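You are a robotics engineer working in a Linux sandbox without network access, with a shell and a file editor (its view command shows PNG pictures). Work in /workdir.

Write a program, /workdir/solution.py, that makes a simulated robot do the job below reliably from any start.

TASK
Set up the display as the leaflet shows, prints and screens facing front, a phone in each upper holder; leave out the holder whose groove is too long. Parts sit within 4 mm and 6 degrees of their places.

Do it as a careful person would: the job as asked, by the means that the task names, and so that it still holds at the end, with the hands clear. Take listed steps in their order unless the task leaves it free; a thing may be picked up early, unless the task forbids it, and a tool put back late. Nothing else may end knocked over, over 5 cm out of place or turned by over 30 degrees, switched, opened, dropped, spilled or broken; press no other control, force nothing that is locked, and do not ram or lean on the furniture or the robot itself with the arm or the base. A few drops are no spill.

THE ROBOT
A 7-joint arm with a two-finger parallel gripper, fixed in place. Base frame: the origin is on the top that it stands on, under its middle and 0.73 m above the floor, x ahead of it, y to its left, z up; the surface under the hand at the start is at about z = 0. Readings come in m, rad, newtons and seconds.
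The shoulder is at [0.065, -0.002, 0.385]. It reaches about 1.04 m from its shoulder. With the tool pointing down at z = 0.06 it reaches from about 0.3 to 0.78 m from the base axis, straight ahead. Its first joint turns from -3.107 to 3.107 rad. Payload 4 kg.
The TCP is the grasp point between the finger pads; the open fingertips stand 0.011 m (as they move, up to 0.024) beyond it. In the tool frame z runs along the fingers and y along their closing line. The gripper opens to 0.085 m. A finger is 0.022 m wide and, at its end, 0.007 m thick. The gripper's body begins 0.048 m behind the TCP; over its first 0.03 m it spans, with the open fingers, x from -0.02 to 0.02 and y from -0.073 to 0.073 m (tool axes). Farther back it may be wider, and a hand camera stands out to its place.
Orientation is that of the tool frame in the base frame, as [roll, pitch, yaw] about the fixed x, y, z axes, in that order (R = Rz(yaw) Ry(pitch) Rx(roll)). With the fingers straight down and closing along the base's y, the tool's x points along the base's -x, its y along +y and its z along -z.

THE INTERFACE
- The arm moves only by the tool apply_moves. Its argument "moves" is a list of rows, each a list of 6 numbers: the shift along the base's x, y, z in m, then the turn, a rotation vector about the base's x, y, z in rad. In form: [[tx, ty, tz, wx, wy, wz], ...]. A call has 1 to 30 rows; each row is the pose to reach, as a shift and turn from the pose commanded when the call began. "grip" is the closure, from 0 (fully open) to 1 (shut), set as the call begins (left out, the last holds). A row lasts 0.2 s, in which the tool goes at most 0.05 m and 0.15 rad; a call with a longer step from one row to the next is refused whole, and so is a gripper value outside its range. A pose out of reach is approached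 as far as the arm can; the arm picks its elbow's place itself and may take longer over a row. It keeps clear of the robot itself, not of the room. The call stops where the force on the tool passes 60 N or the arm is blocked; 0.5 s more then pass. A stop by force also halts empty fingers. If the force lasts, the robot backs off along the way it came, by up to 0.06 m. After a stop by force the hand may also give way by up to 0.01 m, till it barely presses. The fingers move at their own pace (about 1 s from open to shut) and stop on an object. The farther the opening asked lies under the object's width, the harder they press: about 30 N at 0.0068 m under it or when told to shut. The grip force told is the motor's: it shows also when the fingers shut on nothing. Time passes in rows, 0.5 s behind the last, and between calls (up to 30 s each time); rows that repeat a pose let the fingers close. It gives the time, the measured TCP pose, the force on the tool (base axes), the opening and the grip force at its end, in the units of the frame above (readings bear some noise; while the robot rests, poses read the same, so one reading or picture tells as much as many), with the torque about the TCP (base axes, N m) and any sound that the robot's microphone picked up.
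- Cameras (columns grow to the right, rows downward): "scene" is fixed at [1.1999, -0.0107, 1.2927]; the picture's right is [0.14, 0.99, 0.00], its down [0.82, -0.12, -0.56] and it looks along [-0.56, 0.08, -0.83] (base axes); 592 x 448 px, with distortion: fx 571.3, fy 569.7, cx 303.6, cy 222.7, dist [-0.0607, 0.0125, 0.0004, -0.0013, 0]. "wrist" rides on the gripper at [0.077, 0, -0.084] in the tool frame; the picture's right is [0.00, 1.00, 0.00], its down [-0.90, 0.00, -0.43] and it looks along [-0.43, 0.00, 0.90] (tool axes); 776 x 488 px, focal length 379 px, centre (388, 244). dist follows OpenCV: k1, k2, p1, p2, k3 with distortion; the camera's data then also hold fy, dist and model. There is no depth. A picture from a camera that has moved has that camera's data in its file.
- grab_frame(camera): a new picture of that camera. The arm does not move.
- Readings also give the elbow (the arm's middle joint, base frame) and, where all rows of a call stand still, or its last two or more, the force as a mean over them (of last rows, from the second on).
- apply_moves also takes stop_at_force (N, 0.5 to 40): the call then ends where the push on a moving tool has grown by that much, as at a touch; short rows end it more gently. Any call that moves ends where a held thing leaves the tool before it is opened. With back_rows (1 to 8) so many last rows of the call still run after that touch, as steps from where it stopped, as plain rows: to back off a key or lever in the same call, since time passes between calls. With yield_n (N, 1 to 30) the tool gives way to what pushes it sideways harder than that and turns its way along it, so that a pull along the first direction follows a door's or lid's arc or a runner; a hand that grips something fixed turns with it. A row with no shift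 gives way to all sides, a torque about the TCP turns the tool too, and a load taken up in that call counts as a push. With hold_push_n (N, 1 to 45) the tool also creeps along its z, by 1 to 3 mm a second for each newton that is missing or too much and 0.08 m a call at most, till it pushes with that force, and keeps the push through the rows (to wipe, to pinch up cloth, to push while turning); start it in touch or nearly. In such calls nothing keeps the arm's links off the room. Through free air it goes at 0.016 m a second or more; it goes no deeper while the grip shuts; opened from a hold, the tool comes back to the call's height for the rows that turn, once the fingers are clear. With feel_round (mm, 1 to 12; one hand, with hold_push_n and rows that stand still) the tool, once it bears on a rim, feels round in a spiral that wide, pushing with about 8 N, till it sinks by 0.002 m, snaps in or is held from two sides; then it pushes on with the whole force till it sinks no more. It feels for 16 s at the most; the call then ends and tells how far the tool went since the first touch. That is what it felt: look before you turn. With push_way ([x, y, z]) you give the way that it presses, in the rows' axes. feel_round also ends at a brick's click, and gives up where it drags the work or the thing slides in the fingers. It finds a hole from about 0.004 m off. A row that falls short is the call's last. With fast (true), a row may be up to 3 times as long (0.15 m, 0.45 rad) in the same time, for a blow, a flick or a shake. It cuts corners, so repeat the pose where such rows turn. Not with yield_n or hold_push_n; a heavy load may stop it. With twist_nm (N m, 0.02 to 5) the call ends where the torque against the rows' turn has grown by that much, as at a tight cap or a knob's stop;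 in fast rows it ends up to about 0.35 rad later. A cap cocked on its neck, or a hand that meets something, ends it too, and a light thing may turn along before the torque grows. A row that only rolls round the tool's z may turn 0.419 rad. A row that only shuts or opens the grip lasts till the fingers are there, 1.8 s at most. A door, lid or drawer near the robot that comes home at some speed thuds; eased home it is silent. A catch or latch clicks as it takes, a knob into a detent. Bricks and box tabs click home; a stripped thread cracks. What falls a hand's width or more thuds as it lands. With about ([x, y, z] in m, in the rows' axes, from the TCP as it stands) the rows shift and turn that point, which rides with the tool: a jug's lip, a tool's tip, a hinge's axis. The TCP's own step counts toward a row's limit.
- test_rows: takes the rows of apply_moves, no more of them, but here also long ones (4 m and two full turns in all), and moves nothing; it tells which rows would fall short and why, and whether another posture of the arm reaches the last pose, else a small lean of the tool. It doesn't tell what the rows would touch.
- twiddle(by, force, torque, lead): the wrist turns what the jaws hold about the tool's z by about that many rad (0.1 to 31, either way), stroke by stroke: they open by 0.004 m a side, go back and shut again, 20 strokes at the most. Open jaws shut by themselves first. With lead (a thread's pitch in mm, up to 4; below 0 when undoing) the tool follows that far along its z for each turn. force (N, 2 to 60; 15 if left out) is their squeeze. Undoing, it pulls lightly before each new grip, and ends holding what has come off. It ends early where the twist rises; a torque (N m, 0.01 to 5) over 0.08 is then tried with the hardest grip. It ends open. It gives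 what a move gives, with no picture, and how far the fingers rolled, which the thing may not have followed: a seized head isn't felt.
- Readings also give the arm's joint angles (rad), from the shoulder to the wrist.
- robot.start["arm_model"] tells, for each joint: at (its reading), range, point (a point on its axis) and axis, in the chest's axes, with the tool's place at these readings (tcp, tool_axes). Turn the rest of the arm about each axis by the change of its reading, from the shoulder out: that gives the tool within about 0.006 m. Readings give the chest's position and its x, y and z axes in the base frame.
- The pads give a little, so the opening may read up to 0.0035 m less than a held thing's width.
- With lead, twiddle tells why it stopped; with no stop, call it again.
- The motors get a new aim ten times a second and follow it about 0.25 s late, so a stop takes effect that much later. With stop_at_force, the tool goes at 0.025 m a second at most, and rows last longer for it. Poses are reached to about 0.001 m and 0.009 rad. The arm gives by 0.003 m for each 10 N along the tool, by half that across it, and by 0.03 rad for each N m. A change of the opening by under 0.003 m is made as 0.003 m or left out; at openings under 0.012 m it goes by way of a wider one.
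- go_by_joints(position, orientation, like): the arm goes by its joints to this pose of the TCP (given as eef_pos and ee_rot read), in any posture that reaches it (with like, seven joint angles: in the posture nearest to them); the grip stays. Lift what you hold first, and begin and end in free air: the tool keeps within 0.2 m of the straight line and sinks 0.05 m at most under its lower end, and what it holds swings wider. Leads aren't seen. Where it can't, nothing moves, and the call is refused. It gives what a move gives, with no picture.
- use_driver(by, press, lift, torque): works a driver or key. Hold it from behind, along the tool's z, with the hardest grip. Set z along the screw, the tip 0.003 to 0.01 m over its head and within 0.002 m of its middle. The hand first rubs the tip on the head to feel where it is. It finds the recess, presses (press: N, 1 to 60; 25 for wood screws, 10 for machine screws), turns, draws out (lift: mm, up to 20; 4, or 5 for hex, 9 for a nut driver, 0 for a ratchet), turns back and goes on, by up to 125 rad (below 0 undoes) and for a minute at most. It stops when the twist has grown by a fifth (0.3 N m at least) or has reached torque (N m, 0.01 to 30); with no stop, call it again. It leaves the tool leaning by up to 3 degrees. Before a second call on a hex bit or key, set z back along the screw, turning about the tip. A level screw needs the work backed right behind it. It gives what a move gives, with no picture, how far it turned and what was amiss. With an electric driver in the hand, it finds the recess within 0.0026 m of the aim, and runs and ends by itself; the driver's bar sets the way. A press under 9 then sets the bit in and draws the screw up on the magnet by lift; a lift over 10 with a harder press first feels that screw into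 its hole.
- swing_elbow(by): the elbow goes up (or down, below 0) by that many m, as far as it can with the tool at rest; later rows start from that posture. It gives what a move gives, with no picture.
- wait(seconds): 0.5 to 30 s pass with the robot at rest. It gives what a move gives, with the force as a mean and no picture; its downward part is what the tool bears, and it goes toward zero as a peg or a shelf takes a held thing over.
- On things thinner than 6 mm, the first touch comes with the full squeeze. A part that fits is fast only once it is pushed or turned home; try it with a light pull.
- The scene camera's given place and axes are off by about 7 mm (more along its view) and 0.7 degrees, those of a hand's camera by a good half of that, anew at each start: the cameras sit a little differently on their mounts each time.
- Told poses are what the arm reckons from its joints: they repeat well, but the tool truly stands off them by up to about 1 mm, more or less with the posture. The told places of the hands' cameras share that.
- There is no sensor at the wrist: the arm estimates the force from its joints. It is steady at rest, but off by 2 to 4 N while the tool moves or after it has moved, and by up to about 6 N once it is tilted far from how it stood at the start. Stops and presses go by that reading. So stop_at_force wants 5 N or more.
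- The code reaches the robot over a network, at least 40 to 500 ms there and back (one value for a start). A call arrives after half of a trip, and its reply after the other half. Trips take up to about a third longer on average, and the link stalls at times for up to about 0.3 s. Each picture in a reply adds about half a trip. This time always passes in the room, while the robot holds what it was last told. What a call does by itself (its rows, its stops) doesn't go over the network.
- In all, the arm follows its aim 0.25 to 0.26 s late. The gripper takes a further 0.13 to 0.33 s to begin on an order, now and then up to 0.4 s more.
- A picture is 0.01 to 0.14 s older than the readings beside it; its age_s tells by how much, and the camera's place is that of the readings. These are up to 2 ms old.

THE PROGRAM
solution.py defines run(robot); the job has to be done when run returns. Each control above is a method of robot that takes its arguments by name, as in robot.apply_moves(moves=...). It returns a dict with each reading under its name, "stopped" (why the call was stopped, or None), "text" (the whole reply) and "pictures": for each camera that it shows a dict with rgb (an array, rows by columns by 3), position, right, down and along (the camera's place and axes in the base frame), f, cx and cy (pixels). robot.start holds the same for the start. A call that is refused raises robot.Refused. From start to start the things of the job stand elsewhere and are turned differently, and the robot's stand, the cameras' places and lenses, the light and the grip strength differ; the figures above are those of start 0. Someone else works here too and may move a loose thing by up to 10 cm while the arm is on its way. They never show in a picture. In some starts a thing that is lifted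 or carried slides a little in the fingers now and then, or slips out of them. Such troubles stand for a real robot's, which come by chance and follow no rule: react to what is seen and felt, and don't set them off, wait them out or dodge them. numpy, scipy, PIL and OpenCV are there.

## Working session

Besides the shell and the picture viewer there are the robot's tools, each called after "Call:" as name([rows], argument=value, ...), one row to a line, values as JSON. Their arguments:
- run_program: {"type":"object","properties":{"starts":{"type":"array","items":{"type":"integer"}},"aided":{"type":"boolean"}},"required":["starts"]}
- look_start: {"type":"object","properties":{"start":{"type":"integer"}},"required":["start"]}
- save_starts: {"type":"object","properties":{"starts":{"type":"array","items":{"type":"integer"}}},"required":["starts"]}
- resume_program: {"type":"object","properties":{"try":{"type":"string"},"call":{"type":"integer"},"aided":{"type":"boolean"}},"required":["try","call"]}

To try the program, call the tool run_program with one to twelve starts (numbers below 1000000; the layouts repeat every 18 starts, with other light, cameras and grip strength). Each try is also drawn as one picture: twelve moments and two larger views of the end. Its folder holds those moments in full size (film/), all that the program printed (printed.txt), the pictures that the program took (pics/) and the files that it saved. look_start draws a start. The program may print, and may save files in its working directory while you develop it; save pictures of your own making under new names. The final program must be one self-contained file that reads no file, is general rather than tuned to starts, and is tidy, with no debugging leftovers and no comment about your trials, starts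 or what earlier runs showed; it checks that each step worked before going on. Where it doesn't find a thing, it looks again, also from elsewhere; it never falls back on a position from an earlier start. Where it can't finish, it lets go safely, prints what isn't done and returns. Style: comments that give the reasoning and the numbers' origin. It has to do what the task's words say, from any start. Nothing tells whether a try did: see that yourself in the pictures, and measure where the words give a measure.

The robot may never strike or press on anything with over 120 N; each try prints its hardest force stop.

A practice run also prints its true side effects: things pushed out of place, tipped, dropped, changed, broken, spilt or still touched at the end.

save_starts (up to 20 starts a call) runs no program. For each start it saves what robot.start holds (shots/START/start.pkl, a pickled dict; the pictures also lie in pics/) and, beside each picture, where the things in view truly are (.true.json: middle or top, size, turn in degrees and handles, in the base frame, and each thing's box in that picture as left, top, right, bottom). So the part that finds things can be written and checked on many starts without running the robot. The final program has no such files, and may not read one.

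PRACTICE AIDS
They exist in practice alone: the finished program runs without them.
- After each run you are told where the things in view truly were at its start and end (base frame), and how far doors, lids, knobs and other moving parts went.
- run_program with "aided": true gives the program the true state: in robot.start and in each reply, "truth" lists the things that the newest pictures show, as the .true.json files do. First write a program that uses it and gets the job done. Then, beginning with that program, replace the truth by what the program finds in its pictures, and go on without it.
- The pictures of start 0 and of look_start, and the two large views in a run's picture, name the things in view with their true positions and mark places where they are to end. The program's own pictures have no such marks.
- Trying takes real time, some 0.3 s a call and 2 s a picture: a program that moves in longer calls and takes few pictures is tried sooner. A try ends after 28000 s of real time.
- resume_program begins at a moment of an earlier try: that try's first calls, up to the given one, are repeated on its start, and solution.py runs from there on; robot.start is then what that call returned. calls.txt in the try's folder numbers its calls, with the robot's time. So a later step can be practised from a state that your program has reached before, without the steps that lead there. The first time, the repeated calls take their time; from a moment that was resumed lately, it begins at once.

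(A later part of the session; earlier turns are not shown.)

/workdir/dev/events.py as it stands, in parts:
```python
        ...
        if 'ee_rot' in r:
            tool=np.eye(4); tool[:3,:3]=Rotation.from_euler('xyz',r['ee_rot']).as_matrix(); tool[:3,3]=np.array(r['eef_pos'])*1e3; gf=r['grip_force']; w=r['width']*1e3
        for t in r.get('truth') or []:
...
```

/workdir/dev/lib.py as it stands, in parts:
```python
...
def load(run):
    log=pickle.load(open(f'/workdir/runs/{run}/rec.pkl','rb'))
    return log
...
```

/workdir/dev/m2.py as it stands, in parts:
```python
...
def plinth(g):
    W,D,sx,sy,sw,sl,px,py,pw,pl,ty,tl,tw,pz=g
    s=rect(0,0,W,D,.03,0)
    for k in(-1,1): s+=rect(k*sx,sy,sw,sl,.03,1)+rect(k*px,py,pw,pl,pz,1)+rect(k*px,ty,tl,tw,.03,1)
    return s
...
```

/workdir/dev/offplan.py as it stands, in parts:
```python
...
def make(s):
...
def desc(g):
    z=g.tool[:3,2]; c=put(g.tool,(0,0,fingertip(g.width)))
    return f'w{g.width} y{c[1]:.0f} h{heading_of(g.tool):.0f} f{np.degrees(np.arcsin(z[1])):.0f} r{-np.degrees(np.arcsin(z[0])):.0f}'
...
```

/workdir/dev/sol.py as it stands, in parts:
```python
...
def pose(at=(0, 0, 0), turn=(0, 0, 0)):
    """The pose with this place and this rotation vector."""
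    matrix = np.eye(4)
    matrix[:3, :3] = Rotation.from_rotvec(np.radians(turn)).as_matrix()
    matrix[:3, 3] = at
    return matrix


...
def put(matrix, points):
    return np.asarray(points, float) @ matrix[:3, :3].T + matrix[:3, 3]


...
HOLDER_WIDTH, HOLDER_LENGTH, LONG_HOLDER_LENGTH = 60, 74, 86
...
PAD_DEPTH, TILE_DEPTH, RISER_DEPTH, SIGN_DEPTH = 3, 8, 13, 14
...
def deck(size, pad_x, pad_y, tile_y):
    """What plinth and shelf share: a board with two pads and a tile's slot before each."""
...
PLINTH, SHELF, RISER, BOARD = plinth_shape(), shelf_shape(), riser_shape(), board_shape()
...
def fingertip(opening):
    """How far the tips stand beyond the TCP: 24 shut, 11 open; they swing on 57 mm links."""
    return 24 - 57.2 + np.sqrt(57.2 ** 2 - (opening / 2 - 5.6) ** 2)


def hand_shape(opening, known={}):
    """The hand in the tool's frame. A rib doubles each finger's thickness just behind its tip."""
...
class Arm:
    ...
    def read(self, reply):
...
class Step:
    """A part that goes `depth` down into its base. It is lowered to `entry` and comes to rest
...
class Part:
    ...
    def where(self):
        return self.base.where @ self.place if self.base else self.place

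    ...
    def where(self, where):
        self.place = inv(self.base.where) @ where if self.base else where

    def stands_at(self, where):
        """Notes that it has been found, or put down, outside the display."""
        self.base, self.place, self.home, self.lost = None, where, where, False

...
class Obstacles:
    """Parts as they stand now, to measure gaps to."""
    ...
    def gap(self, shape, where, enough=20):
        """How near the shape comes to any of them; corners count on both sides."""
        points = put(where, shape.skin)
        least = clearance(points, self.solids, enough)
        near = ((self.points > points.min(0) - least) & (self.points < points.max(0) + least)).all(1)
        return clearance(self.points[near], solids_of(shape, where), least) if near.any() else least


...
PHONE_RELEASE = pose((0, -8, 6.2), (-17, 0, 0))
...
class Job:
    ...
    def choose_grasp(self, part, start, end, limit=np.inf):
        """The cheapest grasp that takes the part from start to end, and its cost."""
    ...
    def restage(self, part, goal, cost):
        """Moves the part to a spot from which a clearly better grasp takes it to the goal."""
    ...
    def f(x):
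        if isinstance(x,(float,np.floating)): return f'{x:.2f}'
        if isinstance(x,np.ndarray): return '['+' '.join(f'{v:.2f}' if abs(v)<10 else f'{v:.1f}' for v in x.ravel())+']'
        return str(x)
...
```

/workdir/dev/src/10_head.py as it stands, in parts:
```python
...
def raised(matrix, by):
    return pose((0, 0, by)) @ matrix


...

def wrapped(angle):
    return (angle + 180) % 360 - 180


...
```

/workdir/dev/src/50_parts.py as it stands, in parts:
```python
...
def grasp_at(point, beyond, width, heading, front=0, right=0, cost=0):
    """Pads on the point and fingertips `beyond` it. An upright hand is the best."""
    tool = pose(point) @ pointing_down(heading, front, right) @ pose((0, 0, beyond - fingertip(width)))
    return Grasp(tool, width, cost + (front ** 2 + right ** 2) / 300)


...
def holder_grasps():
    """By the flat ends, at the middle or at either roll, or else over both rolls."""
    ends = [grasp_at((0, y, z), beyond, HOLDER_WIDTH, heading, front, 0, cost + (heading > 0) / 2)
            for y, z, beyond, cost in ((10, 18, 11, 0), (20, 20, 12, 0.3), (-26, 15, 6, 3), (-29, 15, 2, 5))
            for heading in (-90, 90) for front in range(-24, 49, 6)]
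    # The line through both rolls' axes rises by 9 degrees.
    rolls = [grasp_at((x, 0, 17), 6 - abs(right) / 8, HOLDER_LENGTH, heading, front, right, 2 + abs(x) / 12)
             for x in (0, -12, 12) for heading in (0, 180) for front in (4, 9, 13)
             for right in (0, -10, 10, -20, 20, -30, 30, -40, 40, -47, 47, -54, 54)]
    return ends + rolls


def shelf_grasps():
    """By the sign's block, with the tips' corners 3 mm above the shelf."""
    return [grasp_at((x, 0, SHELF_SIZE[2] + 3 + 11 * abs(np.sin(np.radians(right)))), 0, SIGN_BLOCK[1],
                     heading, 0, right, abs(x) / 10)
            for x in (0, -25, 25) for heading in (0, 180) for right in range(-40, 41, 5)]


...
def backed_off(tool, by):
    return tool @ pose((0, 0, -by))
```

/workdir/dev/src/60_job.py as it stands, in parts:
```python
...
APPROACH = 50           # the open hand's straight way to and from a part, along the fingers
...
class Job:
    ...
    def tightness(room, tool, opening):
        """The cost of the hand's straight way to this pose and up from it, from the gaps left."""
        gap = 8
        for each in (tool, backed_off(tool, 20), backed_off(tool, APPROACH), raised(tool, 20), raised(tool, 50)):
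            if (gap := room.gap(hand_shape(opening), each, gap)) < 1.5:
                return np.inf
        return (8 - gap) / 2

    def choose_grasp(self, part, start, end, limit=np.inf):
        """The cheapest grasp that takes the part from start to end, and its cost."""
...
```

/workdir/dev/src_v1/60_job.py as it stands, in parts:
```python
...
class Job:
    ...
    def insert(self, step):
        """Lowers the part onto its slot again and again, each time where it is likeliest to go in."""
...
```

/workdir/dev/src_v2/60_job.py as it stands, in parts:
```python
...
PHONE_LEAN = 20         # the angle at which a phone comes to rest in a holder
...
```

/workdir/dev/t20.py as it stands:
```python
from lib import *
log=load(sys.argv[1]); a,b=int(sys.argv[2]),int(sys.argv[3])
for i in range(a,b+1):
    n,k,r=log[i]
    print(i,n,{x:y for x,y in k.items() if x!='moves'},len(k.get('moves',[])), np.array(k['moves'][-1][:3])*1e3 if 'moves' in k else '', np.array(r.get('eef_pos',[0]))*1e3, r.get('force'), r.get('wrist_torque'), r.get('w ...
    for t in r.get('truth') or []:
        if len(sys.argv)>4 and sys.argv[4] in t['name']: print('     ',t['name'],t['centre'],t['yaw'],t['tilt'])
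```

```bash
cd /workdir/runs; for r in 028_start12 028_start19 028_start23 028_start24 028_start26 033_start41 033_start45 033_start37 033_start50 033_start51; do echo == $r; grep "yellow holder" $r/notes.txt | grep -v " fit \|restage" | cut -c1-110 | sed 's/yellow holder//' | head -9; done
```

```text
== 028_start12
111 grasp  6.50 [-12.0 -0.60 25.6] 180.00 4.00
120 held  [-0.45 0.37 0.47 -0.18 0.33 -0.12] 0.87 210
123 held  [-0.39 -0.26 0.24 -0.12 0.13 0.09] 0.77 210
125 held  [-0.04 -0.26 0.14 -0.06 -0.03 -0.09] 0.77 210
132 rests  [-1.47 -0.88 0.04 -0.00 -0.00 0.31] [1.71 0.31]
297 rests  [-2.42 -1.02 -0.01 -0.00 0.00 -0.50] [2.62 0.50]
346 rests  [-1.49 -0.23 0.04 -0.00 0.00 -0.50] [1.51 0.50]
== 028_start19
112 grasp  7.06 [-12.0 -0.60 25.6] 180.00 4.00
121 held  [-0.44 -0.18 -0.11 -0.22 0.04 0.20] 0.90 208
124 held  [-0.32 -0.26 -0.00 -0.24 0.12 0.00] 0.80 206
126 held  [0.11 -0.01 -0.23 -0.17 0.08 -0.16] 0.85 207
133 rests  [-1.44 -0.26 0.01 0.01 0.00 -0.58] [1.46 0.58]
283 rests  [-2.20 -0.05 0.02 -0.00 0.00 0.12] [2.20 0.12]
332 rests  [-2.24 2.07 0.03 -0.00 -0.00 -0.17] [3.05 0.17]
== 028_start23
171 grasp  8.23 [-1.71 -0.68 26.7] 179.30 10.76
180 held  [-0.93 0.32 -0.48 -0.17 0.36 0.11] 0.85 233
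183 held  [-0.25 -0.22 -0.19 -0.07 0.27 0.09] 0.74 234
185 held  [0.33 -0.13 -0.20 -0.11 0.11 0.00] 0.70 233
192 rests  [-0.93 -0.24 -0.03 -0.00 -0.00 0.38] [0.96 0.38]
342 rests  [-2.00 -0.48 -0.03 -0.01 0.00 0.45] [2.06 0.45]
392 rests  [-1.07 0.14 0.03 -0.00 0.00 0.11] [1.08 0.11]
== 028_start24
102 grasp  5.52 [-12.0 -0.60 25.6] 180.00 4.00
111 held  [-0.30 0.32 -0.14 -0.05 0.13 -0.32] 0.88 195
114 held  [-0.22 -0.22 0.07 -0.13 0.13 -0.09] 0.87 197
116 held  [0.00 -0.12 -0.14 -0.08 0.07 -0.18] 0.84 195
123 rests  [-0.72 -0.66 -0.02 0.01 0.00 -0.60] [0.97 0.60]
314 rests  [-1.50 -0.55 0.01 -0.00 0.00 -0.59] [1.59 0.59]
364 rests  [-1.00 0.54 3.37 0.16 0.34 -0.54] [3.52 0.66]
375 rests  [-1.45 -0.14 0.01 -0.00 -0.00 0.21] [1.46 0.21]
381 rests  [-1.11 0.90 2.73 0.07 0.15 -0.44] [3.06 0.46]
== 028_start26
113 grasp  5.11 [-1.71 -0.68 26.7] 179.30 10.76
122 held  [-0.57 0.01 -0.29 -0.14 0.19 -0.08] 0.84 235
125 held  [-0.33 -0.35 -0.07 -0.03 0.24 0.02] 0.81 236
127 held  [0.12 -0.08 -0.16 -0.10 0.12 -0.07] 0.79 237
134 rests  [-1.23 0.08 -0.00 0.00 -0.00 0.30] [1.23 0.30]
283 rests  [-1.92 -0.16 0.01 -0.00 0.00 0.03] [1.93 0.03]
312 rests  [-2.00 -0.01 -0.00 -0.00 -0.00 -0.06] [2.00 0.06]
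361 rests  [-0.70 0.56 3.37 0.10 0.07 -0.99] [3.48 1.00]
372 rests  [-1.47 0.08 4.36 -0.22 -0.05 0.86] [4.61 0.89]
== 033_start41
105 grasp  7.23 [-1.71 -0.68 26.7] 179.30 10.76
114 held  [0.38 0.21 -0.04 -0.20 0.20 0.16] 0.86 225
117 held  [-0.33 -0.32 0.09 -0.10 0.19 0.07] 0.77 227
119 held  [0.04 -0.20 -0.07 -0.06 0.10 0.01] 0.73 224
126 rests  [-1.36 -0.34 -0.02 0.00 -0.00 0.02] [1.41 0.02]
295 rests  [-2.58 -0.45 0.02 -0.00 0.00 0.16] [2.62 0.16]
345 rests  [-2.17 0.33 0.03 -0.00 -0.00 -0.40] [2.19 0.40]
== 033_start45
106 grasp  5.00 [-1.71 -0.68 26.7] 179.30 10.76
115 held  [0.56 0.35 0.15 -0.21 0.15 -0.09] 0.85 221
118 held  [-0.25 -0.38 0.12 -0.08 0.17 0.07] 0.75 223
120 held  [0.04 -0.15 -0.08 -0.08 0.11 0.05] 0.77 223
127 rests  [-1.01 -0.18 0.01 0.00 -0.00 0.43] [1.03 0.43]
299 rests  [-1.55 -0.85 0.04 -0.01 0.00 0.60] [1.77 0.60]
349 rests  [-0.19 -0.03 0.05 -0.01 0.00 -0.98] [0.20 0.98]
== 033_start37
112 grasp  7.11 [-12.0 -0.60 25.6] 180.00 4.00
121 held  [-0.29 0.22 0.01 -0.12 0.14 -0.07] 0.85 197
124 held  [-0.43 -0.12 -0.02 -0.09 0.23 0.11] 0.69 196
126 held  [0.03 0.03 -0.27 -0.17 0.01 0.17] 0.72 195
133 rests  [-0.83 -1.04 0.02 0.00 0.00 0.47] [1.33 0.47]
279 rests  [-2.08 -1.05 0.00 -0.00 0.00 0.72] [2.33 0.72]
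328 rests  [-1.70 0.11 3.21 0.17 0.90 1.29] [3.49 1.58]
339 rests  [-1.50 -0.97 0.01 -0.00 -0.00 -0.18] [1.79 0.18]
345 rests  [-2.62 0.67 0.03 -0.00 0.00 -0.00] [2.70 0.00]
== 033_start50
112 grasp  3.44 [-1.71 -0.68 26.7] 179.30 10.76
121 held  [-0.41 0.01 -0.36 -0.13 0.21 0.18] 0.81 228
124 held  [-0.64 -0.17 0.68 -0.17 0.28 -0.04] 0.77 227
126 held  [0.48 0.04 -0.32 -0.21 -0.13 -0.31] 0.79 227
133 rests  [-0.57 -0.60 -0.02 0.01 -0.00 0.27] [0.83 0.27]
335 rests  [-1.87 -1.27 0.01 -0.00 0.00 0.18] [2.26 0.18]
384 rests  [-2.25 -0.79 0.66 -0.02 0.70 0.01] [2.25 0.70]
== 033_start51
184 grasp  0.50 [-0.00 10.0 25.5] 90.00 0.00
192 held  [-0.11 0.39 -0.67 0.01 -0.32 0.04] 0.82 158
195 held  [-0.07 0.05 -0.09 -0.07 -0.23 0.06] 0.87 158
202 grasp  4.92 [-3.80 -0.73 27.4] 178.55 20.38
210 held  [-0.32 -0.21 -1.28 0.01 0.16 0.50] 0.79 218
214 held  [-0.22 -0.08 0.40 -0.21 0.15 -0.04] 0.78 215
216 held  [-0.06 -0.08 0.10 -0.14 -0.01 -0.13] 0.75 217
223 rests  [0.46 0.00 -0.04 0.01 -0.00 -0.25] [0.47 0.25]
386 rests  [-1.13 0.93 0.05 -0.00 -0.00 0.93] [1.47 0.93]
```

```bash
cd /workdir/dev; python3 t20.py 033_start53 130 140 "purple phone holder" | cut -c1-220; python3 t20.py 033_start53 172 177 "purple phone holder" | cut -c1-220
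```

```text
130 apply_moves {'grip': 0.02352941176470591} 20 [ -62.39  121.39 -102.85] [423.4 227.9  77. ] [-1.8, -1.0, 2.3] [0.25, -0.58, 0.36] 0.0832 319.7 
      purple phone holder [0.42, 0.175, 0.033] 0.0 0
131 grab_frame {'camera': 'wrist'} 0  [0.] None None None None 
      purple phone holder [0.42, 0.175, 0.033] 0.0 0
132 apply_moves {} 1 [-0.86 -6.87 -7.43] [422.1 220.8  69.9] [-1.0, 0.5, 1.6] [0.03, -0.44, 0.18] 0.0832 321.4 
      purple phone holder [0.42, 0.175, 0.033] 0.0 0
133 apply_moves {'stop_at_force': 8} 10 [ -1.87 -25.7  -30.55] [420.5 194.6  38.5] [-0.7, 0.7, 2.9] [0.24, -0.41, 0.2] 0.0832 324.3 
      purple phone holder [0.42, 0.175, 0.033] 0.0 0
134 apply_moves {'grip': 0.22352941176470587} 1 [0. 0. 0.] [420.5 195.   38.8] [-0.4, 0.4, 3.1] [0.28, -0.37, 0.19] 0.074 326.4 
      purple phone holder [0.42, 0.175, 0.033] 0.0 0
135 apply_moves {} 1 [0. 0. 0.] [420.6 195.1  38.8] [-0.6, 0.5, 3.4] [0.31, -0.37, 0.19] 0.074 327.5 
      purple phone holder [0.42, 0.175, 0.033] 0.0 0
136 apply_moves {} 7 [ 0.15 -0.03 50.  ] [420.9 195.1  89.7] [-0.5, 0.1, 0.6] [0.09, -0.37, 0.03] 0.074 329.9 
      purple phone holder [0.42, 0.175, 0.083] 0.0 0
137 grab_frame {'camera': 'wrist'} 0  [0.] None None None None 
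      purple phone holder [0.42, 0.176, 0.083] 0.0 0
138 apply_moves {} 26 [-201.97 -215.57   85.02] [421.  195.6 203.1] [-0.2, 0.5, 0.6] [-0.02, -0.45, 0.08] 0.0636 333.0 stopped in row 5: the held thing left the tool; the commanded pose is now the measured one
      purple phone holder [0.393, 0.199, 0.033] 11.0 0
139 apply_moves {} 3 [0. 0. 0.] [421.  195.5 203. ] [0.9, 0.1, 1.1] [0.05, -0.36, 0.0] 0.0664 334.5 
      purple phone holder [0.393, 0.199, 0.033] 11.0 0
140 apply_moves {'grip': 0.0} 26 [ -5.45 -22.22 233.05] [415.  173.8 436. ] [0.1, -0.6, 1.6] [0.18, -0.12, 0.06] 0.0852 340.7 
      purple phone holder [0.393, 0.199, 0.033] 11.0 0
172 apply_moves {'grip': 0.22352941176470587} 1 [0. 0. 0.] [369.  154.6  39.1] [2.1, -1.2, -0.8] [0.37, 0.35, 0.08] 0.074 434.6 
      purple phone holder [0.369, 0.176, 0.033] -179.0 0
173 apply_moves {} 1 [0. 0. 0.] [368.9 154.6  39.1] [1.7, -1.4, 0.1] [0.31, 0.31, 0.1] 0.074 435.7 
      purple phone holder [0.369, 0.176, 0.033] -179.0 0
174 apply_moves {} 7 [-0.03 -0.04 50.  ] [368.4 154.2  89.9] [1.2, -1.9, -4.0] [0.64, 0.37, 0.01] 0.074 438.0 
      purple phone holder [0.369, 0.176, 0.083] -179.0 0
175 grab_frame {'camera': 'wrist'} 0  [0.] None None None None 
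      purple phone holder [0.369, 0.176, 0.083] -179.0 0
176 apply_moves {} 26 [-91.5  -14.08 184.82] [368.4 154.2 179.8] [2.7, -1.5, -2.4] [0.42, 0.55, 0.11] 0.0652 441.8 stopped in row 4: the held thing left the tool; the commanded pose is now the measured one
      purple phone holder [0.387, 0.146, 0.033] -163.0 0
177 apply_moves {} 3 [0. 0. 0.] [368.3 154.5 180.3] [1.5, -0.7, -2.6] [0.34, 0.47, 0.06] 0.0664 443.3 
      purple phone holder [0.387, 0.146, 0.033] -163.0 0
```

```bash
cd /workdir/runs; grep -H "grasp purple holder" 02[4-9]_*/notes.txt 03*/notes.txt | sed 's/\/notes.txt//; s/grasp purple holder//' | cut -c1-80; cd ../dev; for r in 033_start41 033_start45 033_start51 033_start37 033_start50; do python3 events.py $r; done | cut -c1-170
```

```text
024_start10:191  3.44 [1.71 -0.68 26.7] 0.70 10.76
024_start12:324  3.44 [1.71 -0.68 26.7] 0.70 10.76
024_start3:128  2.71 [0.00 20.0 26.5] -90.00 0.00
026_start12:132  3.49 [1.71 -0.68 26.7] 0.70 10.76
026_start22:127  11.83 [18.2 -0.75 27.7] -177.69 30.24
026_start27:127  1.09 [-0.00 9.21 25.5] 90.00 6.00
026_start27:145  13.28 [20.7 -0.73 27.4] -176.65 40.17
026_start35:127  14.66 [20.7 -0.73 27.4] -176.65 40.17
028_start12:132  3.44 [1.71 -0.68 26.7] 0.70 10.76
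028_start19:133  2.68 [0.00 20.0 26.5] -90.00 0.00
028_start23:192  6.29 [15.8 -0.73 27.4] 1.45 20.38
028_start24:123  1.27 [0.00 20.0 26.5] -90.00 0.00
028_start26:134  1.27 [0.00 20.0 26.5] -90.00 0.00
028_start26:283  0.30 [0.00 20.0 26.5] -90.00 0.00
028_start26:295  1.67 [0.00 20.0 26.5] -90.00 0.00
030_start20:144  1.77 [0.00 20.0 26.5] -90.00 0.00
030_start20:341  2.28 [0.00 20.0 26.5] -90.00 0.00
030_start33:157  6.60 [15.8 -0.73 27.4] 1.45 20.38
033_start37:133  2.32 [0.00 20.0 26.5] -90.00 0.00
033_start41:126  6.39 [15.8 -0.73 27.4] 1.45 20.38
033_start45:127  1.07 [-0.00 9.21 25.5] 90.00 6.00
033_start45:146  13.09 [20.7 -0.73 27.4] -176.65 40.17
033_start50:133  3.06 [0.00 20.0 26.5] -90.00 0.00
033_start51:223  6.52 [15.8 -0.73 27.4] 1.45 20.38
033_start53:127  14.55 [20.7 -0.73 27.4] -176.65 40.17
033_start53:147  2.05 [-0.00 -0.60 25.6] 180.00 4.00
033_start53:166  13.33 [20.7 -0.73 27.4] -176.65 40.17
033_start53:183  13.80 [8.75 -0.73 27.4] -176.65 40.17
033_start53:208  17.30 [20.7 -0.73 27.4] -176.65 40.17
== 033_start41 347
  93 IN HAND green sign [0.3 0.8 2.2] w 79.9 z 110.0 tilt 0 0
  180 IN HAND red phone holder [-0.1  0.2  3.3] w 59.3 z 87.0 tilt 0 1
  314 IN HAND dummy phone [-2.9 -0.   2.9] w 76.3 z 179.0 tilt 16 20
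  336 IN HAND dummy phone [-4.3  0.1  3.1] w 76.3 z 179.0 tilt 16 21
== 033_start45 351
  96 IN HAND green sign [0.1 0.5 3. ] w 80.0 z 216.0 tilt 0 0
  198 IN HAND red phone holder [ 0.  -0.2  5.4] w 59.2 z 77.0 tilt 0 5
  318 IN HAND dummy phone [-4.  -0.   2.1] w 76.5 z 179.0 tilt 17 20
  331 IN HAND dummy phone [ 3.1 -0.7  2.7] w 70.7 z 317.0 tilt 0 10
  340 IN HAND dummy phone [-3.1 -0.   3.3] w 76.5 z 179.0 tilt 16 21
== 033_start51 455
  76 IN HAND display shelf [ 3.1 -0.7  5.8] w 28.1 z 205.0 tilt 22 9
  115 IN HAND green sign [-3.8 -1.   0.8] w 85.1 z 165.0 tilt 0 4
  126 IN HAND green sign [-3.5 -0.2  1.4] w 85.1 z 165.0 tilt 0 4
  137 IN HAND green sign [ 4.1 -0.  -0.8] w 85.1 z 165.0 tilt 0 5
  148 IN HAND green sign [ 3.9 -0.7 -0.8] w 85.1 z 165.0 tilt 0 5
  159 IN HAND green sign [-4.9 -0.   1.1] w 85.1 z 165.0 tilt 1 5
  170 IN HAND green sign [-4.5 -0.   2. ] w 85.1 z 165.0 tilt 1 5
  405 IN HAND dummy phone [-2.6 -0.   2.8] w 76.2 z 179.0 tilt 16 20
  418 IN HAND dummy phone [1.1 0.5 3.4] w 70.7 z 317.0 tilt 0 10
  427 IN HAND dummy phone [-2.9  0.1  3.1] w 76.2 z 179.0 tilt 17 21
== 033_start37 347
  28 MOVED display plinth [259. 224.  21.] 135.0 0 -> [276. 242.  21.] 135.0 0 hand at 73 80
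  81 IN HAND display shelf [ 0.   0.4 14.1] w 28.1 z 149.0 tilt 0 0
  204 IN HAND yellow name tile [-0.4 -0.6  4.6] w 48.0 z 158.0 tilt 0 0
  297 IN HAND dummy phone [-2.6  0.   2.2] w 76.4 z 179.0 tilt 16 20
  319 IN HAND dummy phone [-3.2  0.1  1.8] w 76.0 z 179.0 tilt 17 21
== 033_start50 386
  28 MOVED display plinth [259. 224.  21.] 135.0 0 -> [274. 239.  21.] 135.0 0 hand at 73 79
  353 IN HAND dummy phone [-2.9  0.   2.1] w 76.4 z 179.0 tilt 16 20
  375 IN HAND dummy phone [-3.7 -0.1  2. ] w 76.4 z 179.0 tilt 16 21
```

View /workdir/runs/033_start37/film.png

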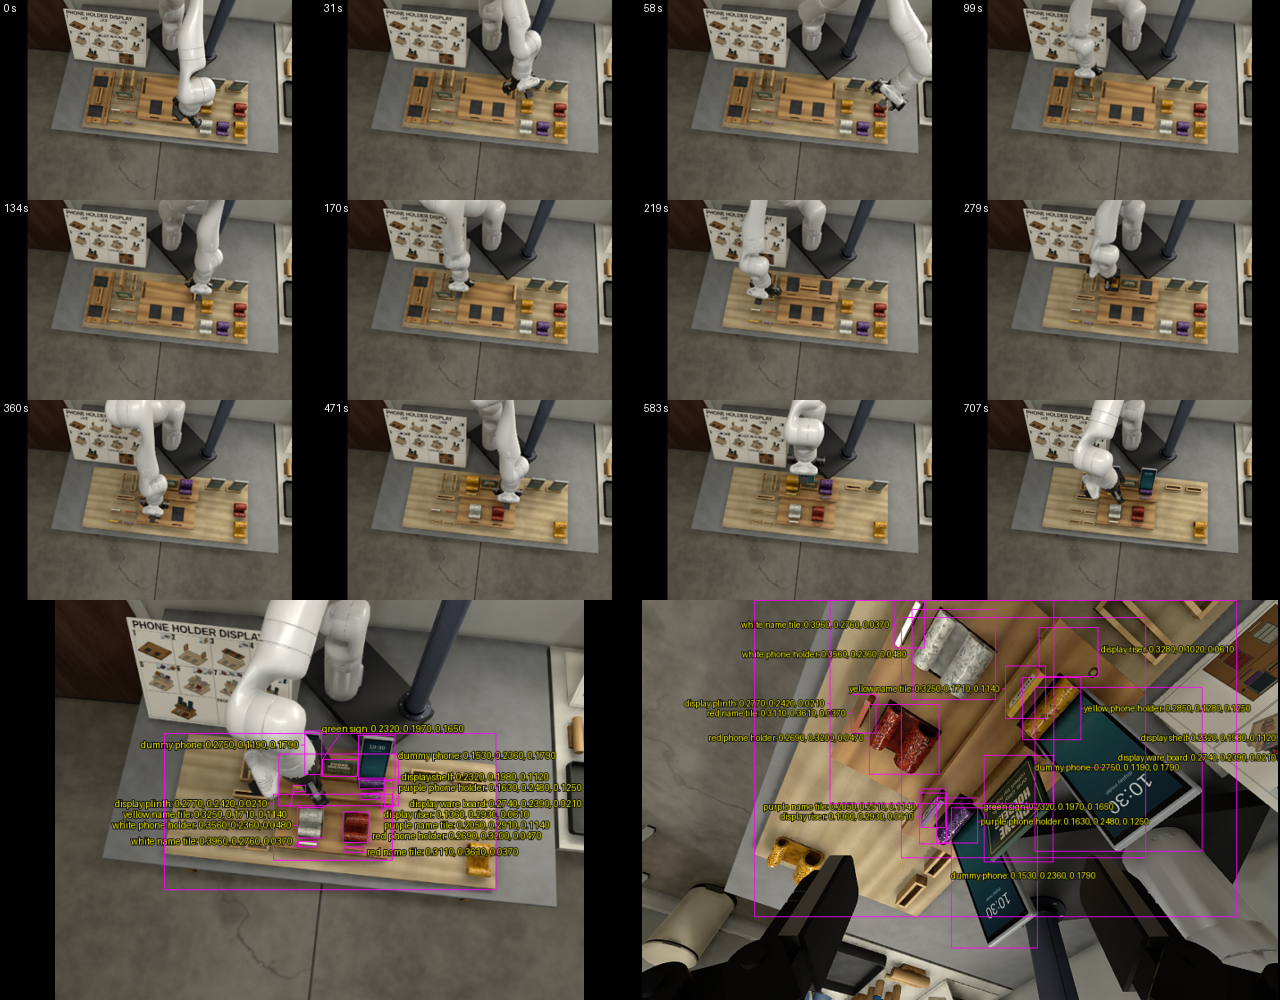

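```bash
cd /workdir/dev; cat > t27.py <<'E'
from lib import *
for run,a in (('026_start27',145),('026_start35',127),('033_start45',146),('033_start53',127),('033_start53',166),('033_start53',183),('026_start22',127),('033_start41',126)):
    log=load(run); print(run,a)
    for i in range(a+3,a+19):
        n,k,r=log[i]
        if 'ee_rot' in r:
            tool=np.eye(4); tool[:3,:3]=Rotation.from_euler('xyz',r['ee_rot']).as_matrix(); tool[:3,3]=np.array(r['eef_pos'])*1e3
            gf=r['grip_force']; w=r['width']*1e3; f=r['force']; m=len(k.get('moves',[]))
        elif gf>10:
            for t in r.get('truth') or []:
                if t['name']=='purple phone holder': print('   ',i,'rows',m,'gf',gf,'w',round(w,1),'fz',f[2],'rel',put(inv(tool),np.array(t['centre'])*1e3).round(1),'tilt',t['tilt'],'z',t['centre'][2])
E
python3 t27.py; python3 - <<'E'
import sys; sys.path.insert(0,'/workdir/dev')
from lib import *
log=load('033_start53'); print(np.round(np.array(log[138][1]['moves'])[:8]*[1e3,1e3,1e3,57.3,57.3,57.3],1)); print(log[138][2]['text'][:600])
log=load('033_start45'); 
for i in range(150,160):
    if len(log[i][1].get('moves',[]))>15: print(np.round(np.array(log[i][1]['moves'])[:8]*[1e3,1e3,1e3,57.3,57.3,57.3],1)); break
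E
```

```text
026_start27 145
[[ -0.   -0.   23.1  -0.    0.   -0. ]
 [ -0.   -0.   46.3  -0.    0.   -0. ]
 [ -0.   -0.   69.4  -0.    0.   -0. ]
 [ -0.   -0.   92.5  -0.    0.   -0. ]
 [ -0.   -0.  115.6  -0.    0.   -0. ]
 [ -0.   -0.  138.8  -0.    0.   -0. ]
 [ -0.   -0.  161.9  -0.    0.   -0. ]
 [ -0.   -0.  185.   -0.    0.   -0. ]]
clock: 333.0
eef_pos: [0.421, 0.1956, 0.2031]
ee_rot: [3.048, -0.69, -1.503]
force: [-0.2, 0.5, 0.6]
wrist_torque: [-0.02, -0.45, 0.08]
width: 0.0636
grip_force: 0.1
joint angles: [0.949, 0.866, 0.251, 1.489, 0.272, 1.34, -2.405]
elbow: [0.252, 0.258, 0.656]
joints allow a turn about the tool's z of: [1.92, -6.109]
chest position: [-0.0001, 0.0002, 0.3847]
chest axes: [[1.0, 0.0, 0.0], [0.0, 1.0, 0.0], [0.0, 0.0, 1.0]]
stopped in row 5: the held thing left the tool; the commanded pose is now the measured one
[[  0.   -0.   23.2  -0.   -0.    0. ]
 [  0.   -0.   46.3  -0.   -0.    0. ]
 [  0.   -0.   69.5  -0.   -0.    0. ]
 [  0.   -0.   92.7  -0.   -0.    0. ]
 [  0.   -0.  115.8  -0.   -0.    0. ]
 [  0.   -0.  139.   -0.   -0.    0. ]
 [  0.   -0.  162.2  -0.   -0.    0. ]
 [  0.   -0.  185.3  -0.   -0.    0. ]]Traceback (most recent call last):
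  File "/workdir/dev/t27.py", line 9, in <module>
    elif gf>10:
         ^^
NameError: name 'gf' is not defined
```

```bash
cd /workdir/dev; sed -i 's/log=load(run); print(run,a)/log=load(run); print(run,a); gf=0/' t27.py; python3 t27.py
```

```text
026_start27 145
    154 rows 7 gf 39.4 w 74.1 fz 1.5 rel [11.6  0.1 19. ] tilt 0 z 0.082
    159 rows 3 gf 39.7 w 74.1 fz -1.7 rel [11.7 -0.2 18.2] tilt 0 z 0.169
    161 rows 8 gf 40.2 w 74.1 fz -1.9 rel [11.3  0.  19. ] tilt 0 z 0.138
026_start35 127
    137 rows 7 gf 30.2 w 73.9 fz -1.7 rel [11.7  0.5 18.6] tilt 0 z 0.083
    140 rows 1 gf 31.1 w 73.9 fz 1.1 rel [11.4  0.6 18.4] tilt 1 z 0.168
    142 rows 8 gf 30.0 w 73.9 fz 2.1 rel [11.   0.2 18.5] tilt 1 z 0.138
033_start45 146
    155 rows 7 gf 34.5 w 73.9 fz -1.7 rel [11.1 -0.1 18.7] tilt 0 z 0.082
    160 rows 1 gf 35.0 w 73.9 fz -0.9 rel [11.1  0.  18.6] tilt 0 z 0.167
    162 rows 8 gf 34.7 w 73.9 fz -0.3 rel [11.5  0.8 18.8] tilt 0 z 0.138
033_start53 127
    137 rows 7 gf 27.1 w 74.0 fz 0.6 rel [10.3  0.5 17.4] tilt 0 z 0.083
033_start53 166
    175 rows 7 gf 26.8 w 74.0 fz -4.0 rel [12.2  0.5 19.3] tilt 0 z 0.083
033_start53 183
    193 rows 7 gf 27.4 w 74.0 fz -5.6 rel [ 2.4  0.1 11.1] tilt 0 z 0.082
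    198 rows 1 gf 26.8 w 74.0 fz 1.2 rel [ 2.9  0.1 11.4] tilt 0 z 0.168
    200 rows 8 gf 28.0 w 74.0 fz 1.1 rel [ 2.7  0.3 11.6] tilt 0 z 0.138
026_start22 127
    137 rows 7 gf 34.3 w 74.1 fz -3.3 rel [12.8  0.6 15.7] tilt 0 z 0.083
    140 rows 2 gf 34.3 w 74.1 fz -0.7 rel [12.8  0.6 15.1] tilt 0 z 0.168
    142 rows 8 gf 34.4 w 74.1 fz -0.5 rel [13.   0.6 15.5] tilt 0 z 0.138
033_start41 126
    136 rows 7 gf 26.5 w 73.9 fz -3.3 rel [-10.3  -1.5  11.2] tilt 0 z 0.083
    139 rows 2 gf 25.9 w 73.9 fz -1.2 rel [-9.5 -1.2 12.1] tilt 1 z 0.166
    141 rows 8 gf 25.7 w 73.9 fz -0.1 rel [-9.8 -0.4 12.6] tilt 2 z 0.136
```

```bash
cd /workdir/dev; ls; grep -l "choose_grasp" *.py | head; ls ../shots | head -30 | tr '\n' ' '
```

```text
bal009.pkl
base.py
build.py
cal0.pkl
cal009.pkl
cam.py
cases.pkl
collect.py
collect2.py
cs.py
events.py
exp1.py
exp2.py
exp3.py
exp4.py
exp5.py
exp6.py
exp7.py
hook.py
lib.py
m1.py
m2.py
m3.py
meas.py
mkdata.py
mont.py
mounts.pkl
note.py
offplan.py
phones.pkl
replay.py
sol.py
src
src_v1
src_v2
t1.py
t10.py
t11.py
t12.py
t13.py
t14.py
t15.py
t16.py
t17.py
t18.py
t19.py
t2.py
t20.py
t21.py
t22.py
t23.py
t24.py
t25.py
t26.py
t27.py
t3.py
t4.py
t5.py
t6.py
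t7.py
t8.py
t9.py
trace.py
verdict.py
exp6.py
offplan.py
sol.py
0 1 10 11 12 13 14 15 16 17 2 3 4 5 6 7 8 9 
```

```bash
cd /workdir/dev; cat offplan.py; cat lib.py
```

```text
from lib import *
class R:
    def __init__(s,st): s.start=st
def make(s):
    st=pickle.load(open(f'/workdir/shots/{s}/start.pkl','rb')); job=Job(R(st)); K=truekit(s)@pose((0,0,12))
    T={t['name']:t for f in ('scene','wrist') for t in json.load(open(f'/workdir/shots/{s}/pics/000_{f}.true.json'))['things']}
    pl=job.plinth=job.add('plinth',PLINTH,K); b=job.board=job.add('board',BOARD,K@pose((0,-20,0))); job.add('room',ROOM,np.eye(4),pl)
    risers=[job.add('riser',RISER,pose((x,y,0)),b) for x,y in RISER_RACKS]; sign=job.add('sign',SIGN,pose((*SIGN_RACK,0)),b)
    tiles={c:job.add(c+' tile',TILE,pose((x,y,0)),b) for c,(x,y) in zip(('white','red','yellow','purple'),TILE_RACKS)}
    phones=[job.add('phone',PHONE,pose((x,y,0)),b) for x,y in PHONE_RACKS]
    nom={'yellow':(210,-18),'red':(390,-18),'white':(210,-128),'purple':(300,-128),'long yellow':(390,-124)}
    def W(n,dy,d):
        if n not in T: return K@d
        t=T[n]; return pose((t['centre'][0]*1e3,t['centre'][1]*1e3,12),(0,0,t['yaw']+dy))
    H={c:job.add(c+' holder',LONG_HOLDER if 'long' in c else HOLDER,W(c+' phone holder',90,pose((*nom[c],0))),colour=c.split()[-1]) for c in nom}
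    shelf=job.add('shelf',SHELF,W('display shelf',0,pose((-368,-20,0),(0,0,90))))
    low,high=18,12; foot=low-RISER_DEPTH
    steps=[Step(r,pl,pose((sd*RISER_X,RISER_Y,foot)),RISER_DEPTH) for r,sd in zip(risers[::-1],(1,-1))]
    steps+=[Step(shelf,pl,pose((0,RISER_Y,foot+78)),11),Step(sign,shelf,pose((0,0,34-SIGN_DEPTH)),SIGN_DEPTH)]
    places=[("yellow",shelf,-85,12,-46,high),("purple",shelf,85,12,-46,high),("white",pl,-60,-50,-108,low),("red",pl,60,-50,-108,low)]
    steps+=[Step(H[c],b_,pose((x,y,t-3)),3) for c,b_,x,y,_,t in places]+[Step(tiles[c],b_,pose((x,y,t-8)),8) for c,b_,x,_,y,t in places]
    steps+=[Step(p,H[c],pose((0,-10,6.5),(-PHONE_LEAN,0,0)),22) for p,c in zip(phones,('yellow','purple'))]
    return job,steps
def desc(g):
    z=g.tool[:3,2]; c=put(g.tool,(0,0,fingertip(g.width)))
    return f'w{g.width} y{c[1]:.0f} h{heading_of(g.tool):.0f} f{np.degrees(np.arcsin(z[1])):.0f} r{-np.degrees(np.arcsin(z[0])):.0f}'
if __name__=='__main__':
  for s in map(int,sys.argv[1:]):
    job,steps=make(s); t0=time.time(); out=[]
    for st in steps:
        goal=st.base.where@st.place; g,c=job.choose_grasp(st.part,st.part.where,goal)
        if c>3:
            g2,c2=job.choose_grasp(st.part,goal,goal)
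            out.append(f'{st.part.name}: {c:.1f} {desc(g) if g else None} (goal only {c2/2:.1f} {desc(g2) if g2 else None})')
        if st.part.glaze and c>10:
            job.take=job.lift=lambda *a:None; job.set_down=lambda w:None; job.restage(st.part,goal,c); out.append(sol.NOTES[-1])
        st.part.base=st.base; st.part.place=st.place
    print(s,round(time.time()-t0),'\n    '.join(out),flush=True)
import pickle, sys, time, json, glob
sys.path.insert(0,'/workdir/dev')
from sol import *
import sol
np.set_printoptions(suppress=True,precision=2,linewidth=200)
def load(run):
    log=pickle.load(open(f'/workdir/runs/{run}/rec.pkl','rb'))
    return log
def pic(p): return dict(p,rgb=cv2.imdecode(p['rgb'],1))
def views_of(log,mount=TOLD_MOUNT,balance=(1,1,1)):
    out=[];w=85
    for i,(n,kw,r) in enumerate(log):
        if 'width' in r: w=r['width']*1000
        if n=='grab_frame' and 'wrist' in r.get('pictures',{}):
            v=View(pic(r["pictures"]["wrist"]),w,mount,balance); v.index=i; v.raw=pic(r['pictures']['wrist'])['rgb']; v.truth=r.get('truth'); out.append(v)
    return out
def truekit(s):
    import cam
    o,K=cam.kit(s); M=np.eye(4); M[:3,:3]=K; M[:3,3]=o*1000; return M
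def draw(view,items,scale=2,img=None):
    im=cv2.resize(view.raw[:,:,::-1].copy(),None,fx=scale,fy=scale,interpolation=cv2.INTER_CUBIC) if img is None else img
    for shape,where,col in items:
        if len(shape.edges):
            px=edge_samples(view,shape,where).pixels
            for p in px: cv2.circle(im,tuple(np.round(((p+.5)*scale-.5)*16).astype(int)),12,col,-1,cv2.LINE_AA,4)
        else:
            for c in shape.corners:
                h=cv2.convexHull(np.round(((view.project(put(where,c))+.5)*scale-.5)*16).astype(np.int32))
                cv2.polylines(im,[h],True,col,1,cv2.LINE_AA,4)
    return im
def crop(im,c,w,h,scale=1):
    x=int(np.clip(c[0]*scale-w/2,0,max(0,im.shape[1]-w)));y=int(np.clip(c[1]*scale-h/2,0,max(0,im.shape[0]-h)))
    o=im[y:y+h,x:x+w]
    return cv2.copyMakeBorder(o,0,h-o.shape[0],0,w-o.shape[1],cv2.BORDER_CONSTANT)
def sheet(ims,cols,out='/tmp/a.png'):
    ims=list(ims)
    while len(ims)%cols: ims.append(ims[0]*0)
    cv2.imwrite(out,np.vstack([np.hstack(ims[i:i+cols]) for i in range(0,len(ims),cols)]))
```

```bash
cd /workdir/dev; python3 - <<'E'
p='offplan.py'; s=open(p).read()
s=s.replace("Step(p,H[c],pose((0,-10,6.5),(-PHONE_LEAN,0,0)),22)","Step(p,H[c],PHONE_RELEASE,22)")
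s=s[:s.index("if __name__")]+'''if __name__=='__main__':
  for s in map(int,sys.argv[1:]):
    job,steps=make(s); out=[]
    robot=Obstacles(job.parts[:1]); way=next(w for w in range(45) if robot.gap(SHELF,job.plinth.where@pose((0,-w,0))@steps[2].place)>4)
    if way: job.plinth.where=job.plinth.where@pose((0,-way-3,0))
    for st in steps:
        goal=st.base.where@st.place
        if st.part.glaze:
            g,c=job.choose_grasp(st.part,st.part.where,goal); t=''
            if c>10:
                def sd(w): st.part.stands_at(w); 
                job.take=job.lift=lambda *a:None; job.set_down=sd; c0=c; job.restage(st.part,goal,c); g,c=job.choose_grasp(st.part,st.part.where,goal)
                if c!=c0: t=f'R{c0:.0f}>'
            x=put(g.tool,(0,0,fingertip(g.width)))[0] if g else 0
            out.append(f'{st.part.colour[0]} {t}{c:.1f} {desc(g) if g else None}'+(f' x{x:.0f}' if g and g.width>70 else ''))
        st.part.base=st.base; st.part.place=st.place
    print(s,' | '.join(out),flush=True)
'''
open(p,'w').write(s)
E
(python3 offplan.py 0 1 2 3 4 5 6 7 8 > /tmp/o1 & python3 offplan.py 9 10 11 12 13 14 15 16 17 > /tmp/o2; wait); cat /tmp/o1 /tmp/o2
```

```text
0 y 5.6 w74 y0 h179 f4 r-10 x1 | p 1.7 w60 y20 h-90 f-0 r0 | w 1.4 w60 y10 h-90 f-0 r0 | r 1.4 w60 y10 h-90 f-0 r0
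1 y 6.8 w74 y0 h180 f4 r-0 x-12 | p 2.5 w60 y20 h-90 f-0 r0 | w 1.4 w60 y10 h-90 f-0 r0 | r 1.4 w60 y10 h-90 f-0 r0
2 y 3.4 w74 y0 h179 f4 r-10 x1 | p 1.8 w60 y20 h-90 f-0 r0 | w 1.4 w60 y10 h-90 f-0 r0 | r 1.4 w60 y10 h-90 f-0 r0
3 y 6.8 w74 y0 h180 f4 r-0 x-12 | p 2.4 w60 y20 h-90 f-0 r0 | w 1.4 w60 y10 h-90 f-0 r0 | r 1.4 w60 y10 h-90 f-0 r0
4 y 5.4 w74 y0 h179 f4 r-10 x1 | p 11.9 w74 y0 h-178 f3 r30 x-1 | w 1.4 w60 y10 h-90 f-0 r0 | r 1.4 w60 y10 h-90 f-0 r0
5 y 8.2 w74 y0 h179 f4 r-20 x13 | p 6.7 w74 y0 h1 f4 r20 x11 | w 1.4 w60 y10 h-90 f-0 r0 | r 3.4 w60 y10 h-90 f-0 r0
6 y 5.6 w74 y0 h179 f4 r-10 x1 | p 1.2 w60 y20 h-90 f-0 r0 | w 1.4 w60 y10 h-90 f-0 r0 | r 1.4 w60 y10 h-90 f-0 r0
7 y 5.6 w74 y0 h179 f4 r-10 x1 | p 3.4 w74 y0 h1 f4 r10 x-1 | w 1.4 w60 y10 h-90 f-0 r0 | r 1.4 w60 y10 h-90 f-0 r0
8 y 5.6 w74 y0 h179 f4 r-10 x1 | p 1.2 w60 y20 h-90 f-0 r0 | w 1.4 w60 y10 h-90 f-0 r0 | r 1.4 w60 y10 h-90 f-0 r0
9 y 5.4 w74 y0 h179 f4 r-10 x1 | p Rinf>13.0 w74 y0 h-177 f3 r40 x-1 | w 1.4 w60 y10 h-90 f-0 r0 | r 1.4 w60 y10 h-90 f-0 r0
10 y 5.8 w74 y0 h179 f4 r-10 x1 | p 3.4 w74 y0 h1 f4 r10 x-1 | w 1.4 w60 y10 h-90 f-0 r0 | r 1.4 w60 y10 h-90 f-0 r0
11 y 1.2 w60 y20 h-90 f-0 r0 | p 3.1 w60 y20 h-90 f-0 r0 | w 1.4 w60 y10 h-90 f-0 r0 | r 1.4 w60 y10 h-90 f-0 r0
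12 y 6.7 w74 y0 h180 f4 r-0 x-12 | p 3.4 w74 y0 h1 f4 r10 x-1 | w 1.4 w60 y10 h-90 f-0 r0 | r 2.9 w60 y10 h-90 f-0 r0
13 y 5.6 w74 y0 h179 f4 r-10 x1 | p 1.2 w60 y20 h-90 f-0 r0 | w 1.4 w60 y10 h-90 f-0 r0 | r 1.5 w60 y10 h-90 f-0 r0
14 y 3.4 w74 y0 h179 f4 r-10 x1 | p 2.2 w60 y20 h-90 f-0 r0 | w 1.4 w60 y10 h-90 f-0 r0 | r 1.4 w60 y10 h-90 f-0 r0
15 y R12>4.7 w74 y0 h179 f4 r-20 x1 | p 6.5 w74 y0 h1 f4 r20 x11 | w 1.4 w60 y10 h-90 f-0 r0 | r 1.4 w60 y10 h-90 f-0 r0
16 y 3.4 w74 y0 h179 f4 r-10 x1 | p 2.2 w60 y20 h-90 f-0 r0 | w 1.4 w60 y10 h-90 f-0 r0 | r 1.4 w60 y10 h-90 f-0 r0
17 y 5.4 w74 y0 h179 f4 r-10 x1 | p 14.9 w74 y0 h-177 f3 r40 x11 | w 1.4 w60 y10 h-90 f-0 r0 | r 1.4 w60 y10 h-90 f-0 r0
```

```bash
cd /workdir/dev; python3 - <<'E'
p='src/50_parts.py'; s=open(p).read()
def rep(a,b,n=1):
    global s
    assert s.count(a)==n,(a,s.count(a))
    s=s.replace(a,b)
a=s.index("    # The line through both rolls' axes rises"); b=s.index("    return ends + rolls")
s=s[:a]+'''    # The line through both rolls' axes rises by 9 degrees. The tips go as deep as leaves their
    # lowest corner 2 mm over the deck. A leaning pad bears near that corner, right / 6 mm aside,
    # and should do so at the holder's middle, or the holder's weight twists it out.
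    rolls = [grasp_at((x - right / 6, 0, PAD_DEPTH + 2 + 11 * sine(abs(right)) + 46 * sine(front)), 0,
                      HOLDER_LENGTH, heading, front, right, 2 + (x / 8) ** 2)
             for x in (0, -6, 6, -12, 12) for heading in (0, 180) for front in (4, 9)
             for right in (0, -10, 10, -20, 20, -30, 30, -40, 40, -47, 47, -54, 54)]
'''+s[b:]
rep("11 * abs(np.sin(np.radians(right)))","11 * sine(abs(right))")
open(p,'w').write(s)
p='src/10_head.py'; s=open(p).read()
rep('''def wrapped(angle):''','''def sine(angle):
    return np.sin(np.radians(angle))


def wrapped(angle):''')
open(p,'w').write(s)
p='src/60_job.py'; s=open(p).read()
rep('''        gap = 8
        for each in (tool, backed_off(tool, 20), backed_off(tool, APPROACH), raised(tool, 20), raised(tool, 50)):
            if (gap := room.gap(hand_shape(opening), each, gap)) < 1.5:
                return np.inf
        return (8 - gap) / 2
''','''        hand, gap = hand_shape(opening), 8
        for each in (*(backed_off(tool, by) for by in (5, 20, APPROACH)), raised(tool, 20), raised(tool, 50)):
            if (gap := room.gap(hand, each, gap)) < 1.5:
                return np.inf
        # At the very end the tips may well be near what the part stands on.
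        return (8 - gap) / 2 if room.gap(hand, tool, 2) >= 1.5 else np.inf
''')
open(p,'w').write(s)
E
python3 build.py hook.py; sed -i 's/x=put(g.tool,(0,0,fingertip(g.width)))\[0\] if g else 0/x=put(g.tool,(0,0,fingertip(g.width)))[0]-np.degrees(np.arcsin(g.tool[0,2]))\/6 if g else 0/' offplan.py
(python3 offplan.py 0 1 2 3 4 5 6 7 8 > /tmp/o1 & python3 offplan.py 9 10 11 12 13 14 15 16 17 > /tmp/o2; wait); cat /tmp/o1 /tmp/o2 | sed 's/w60 y10 h-90 f-0 r0/std/g'
```

```text
0 y 3.6 w74 y0 h178 f9 r-10 x0 | p 1.3 w60 y20 h-90 f-0 r0 | w 0.0 std | r 0.0 std
1 y 5.0 w74 y0 h-2 f9 r-10 x0 | p 2.1 w60 y20 h-90 f-0 r0 | w 0.0 std | r 0.0 std
2 y 2.4 w74 y0 h179 f4 r-10 x0 | p 1.4 w60 y20 h-90 f-0 r0 | w 0.0 std | r 0.0 std
3 y 5.0 w74 y0 h-2 f9 r-10 x0 | p 2.0 w60 y20 h-90 f-0 r0 | w 0.0 std | r 0.0 std
4 y 3.8 w74 y0 h178 f9 r-10 x0 | p 8.3 w74 y0 h-175 f8 r30 x-0 | w 0.0 std | r 0.0 std
5 y 4.4 w74 y0 h178 f9 r-10 x0 | p 3.6 w74 y0 h3 f8 r20 x-0 | w 0.0 std | r 2.0 std
6 y 3.6 w74 y0 h178 f9 r-10 x0 | p 0.8 w60 y20 h-90 f-0 r0 | w 0.0 std | r 0.0 std
7 y 3.6 w74 y0 h178 f9 r-10 x0 | p 2.4 w74 y0 h1 f4 r10 x0 | w 0.0 std | r 0.0 std
8 y 3.6 w74 y0 h178 f9 r-10 x0 | p 0.8 w60 y20 h-90 f-0 r0 | w 0.0 std | r 0.0 std
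9 y 3.8 w74 y0 h178 f9 r-10 x0 | p Rinf>10.0 w74 y0 h-173 f7 r40 x0 | w 0.0 std | r 0.0 std
10 y 4.3 w74 y0 h179 f4 r-10 x0 | p 2.4 w74 y0 h1 f4 r10 x0 | w 0.0 std | r 0.0 std
11 y 0.8 w60 y20 h-90 f-0 r0 | p 2.4 w74 y0 h1 f4 r10 x0 | w 0.0 std | r 0.0 std
12 y 5.0 w74 y0 h-2 f9 r-10 x0 | p 2.4 w74 y0 h1 f4 r10 x0 | w 0.0 std | r 0.9 w60 y11 h-90 f6 r0
13 y 3.6 w74 y0 h178 f9 r-10 x0 | p 0.8 w60 y20 h-90 f-0 r0 | w 0.0 std | r 0.0 std
14 y 2.4 w74 y0 h179 f4 r-10 x0 | p 1.7 w60 y20 h-90 f-0 r0 | w 0.0 std | r 0.0 std
15 y Rinf>2.7 w74 y0 h178 f9 r-10 x0 | p 3.6 w74 y0 h3 f8 r20 x-0 | w 0.0 std | r 0.0 std
16 y 2.4 w74 y0 h179 f4 r-10 x0 | p 1.8 w60 y20 h-90 f-0 r0 | w 0.0 std | r 0.0 std
17 y 3.8 w74 y0 h178 f9 r-10 x0 | p 11.5 w74 y0 h-173 f7 r40 x0 | w 0.0 std | r 0.0 std
```

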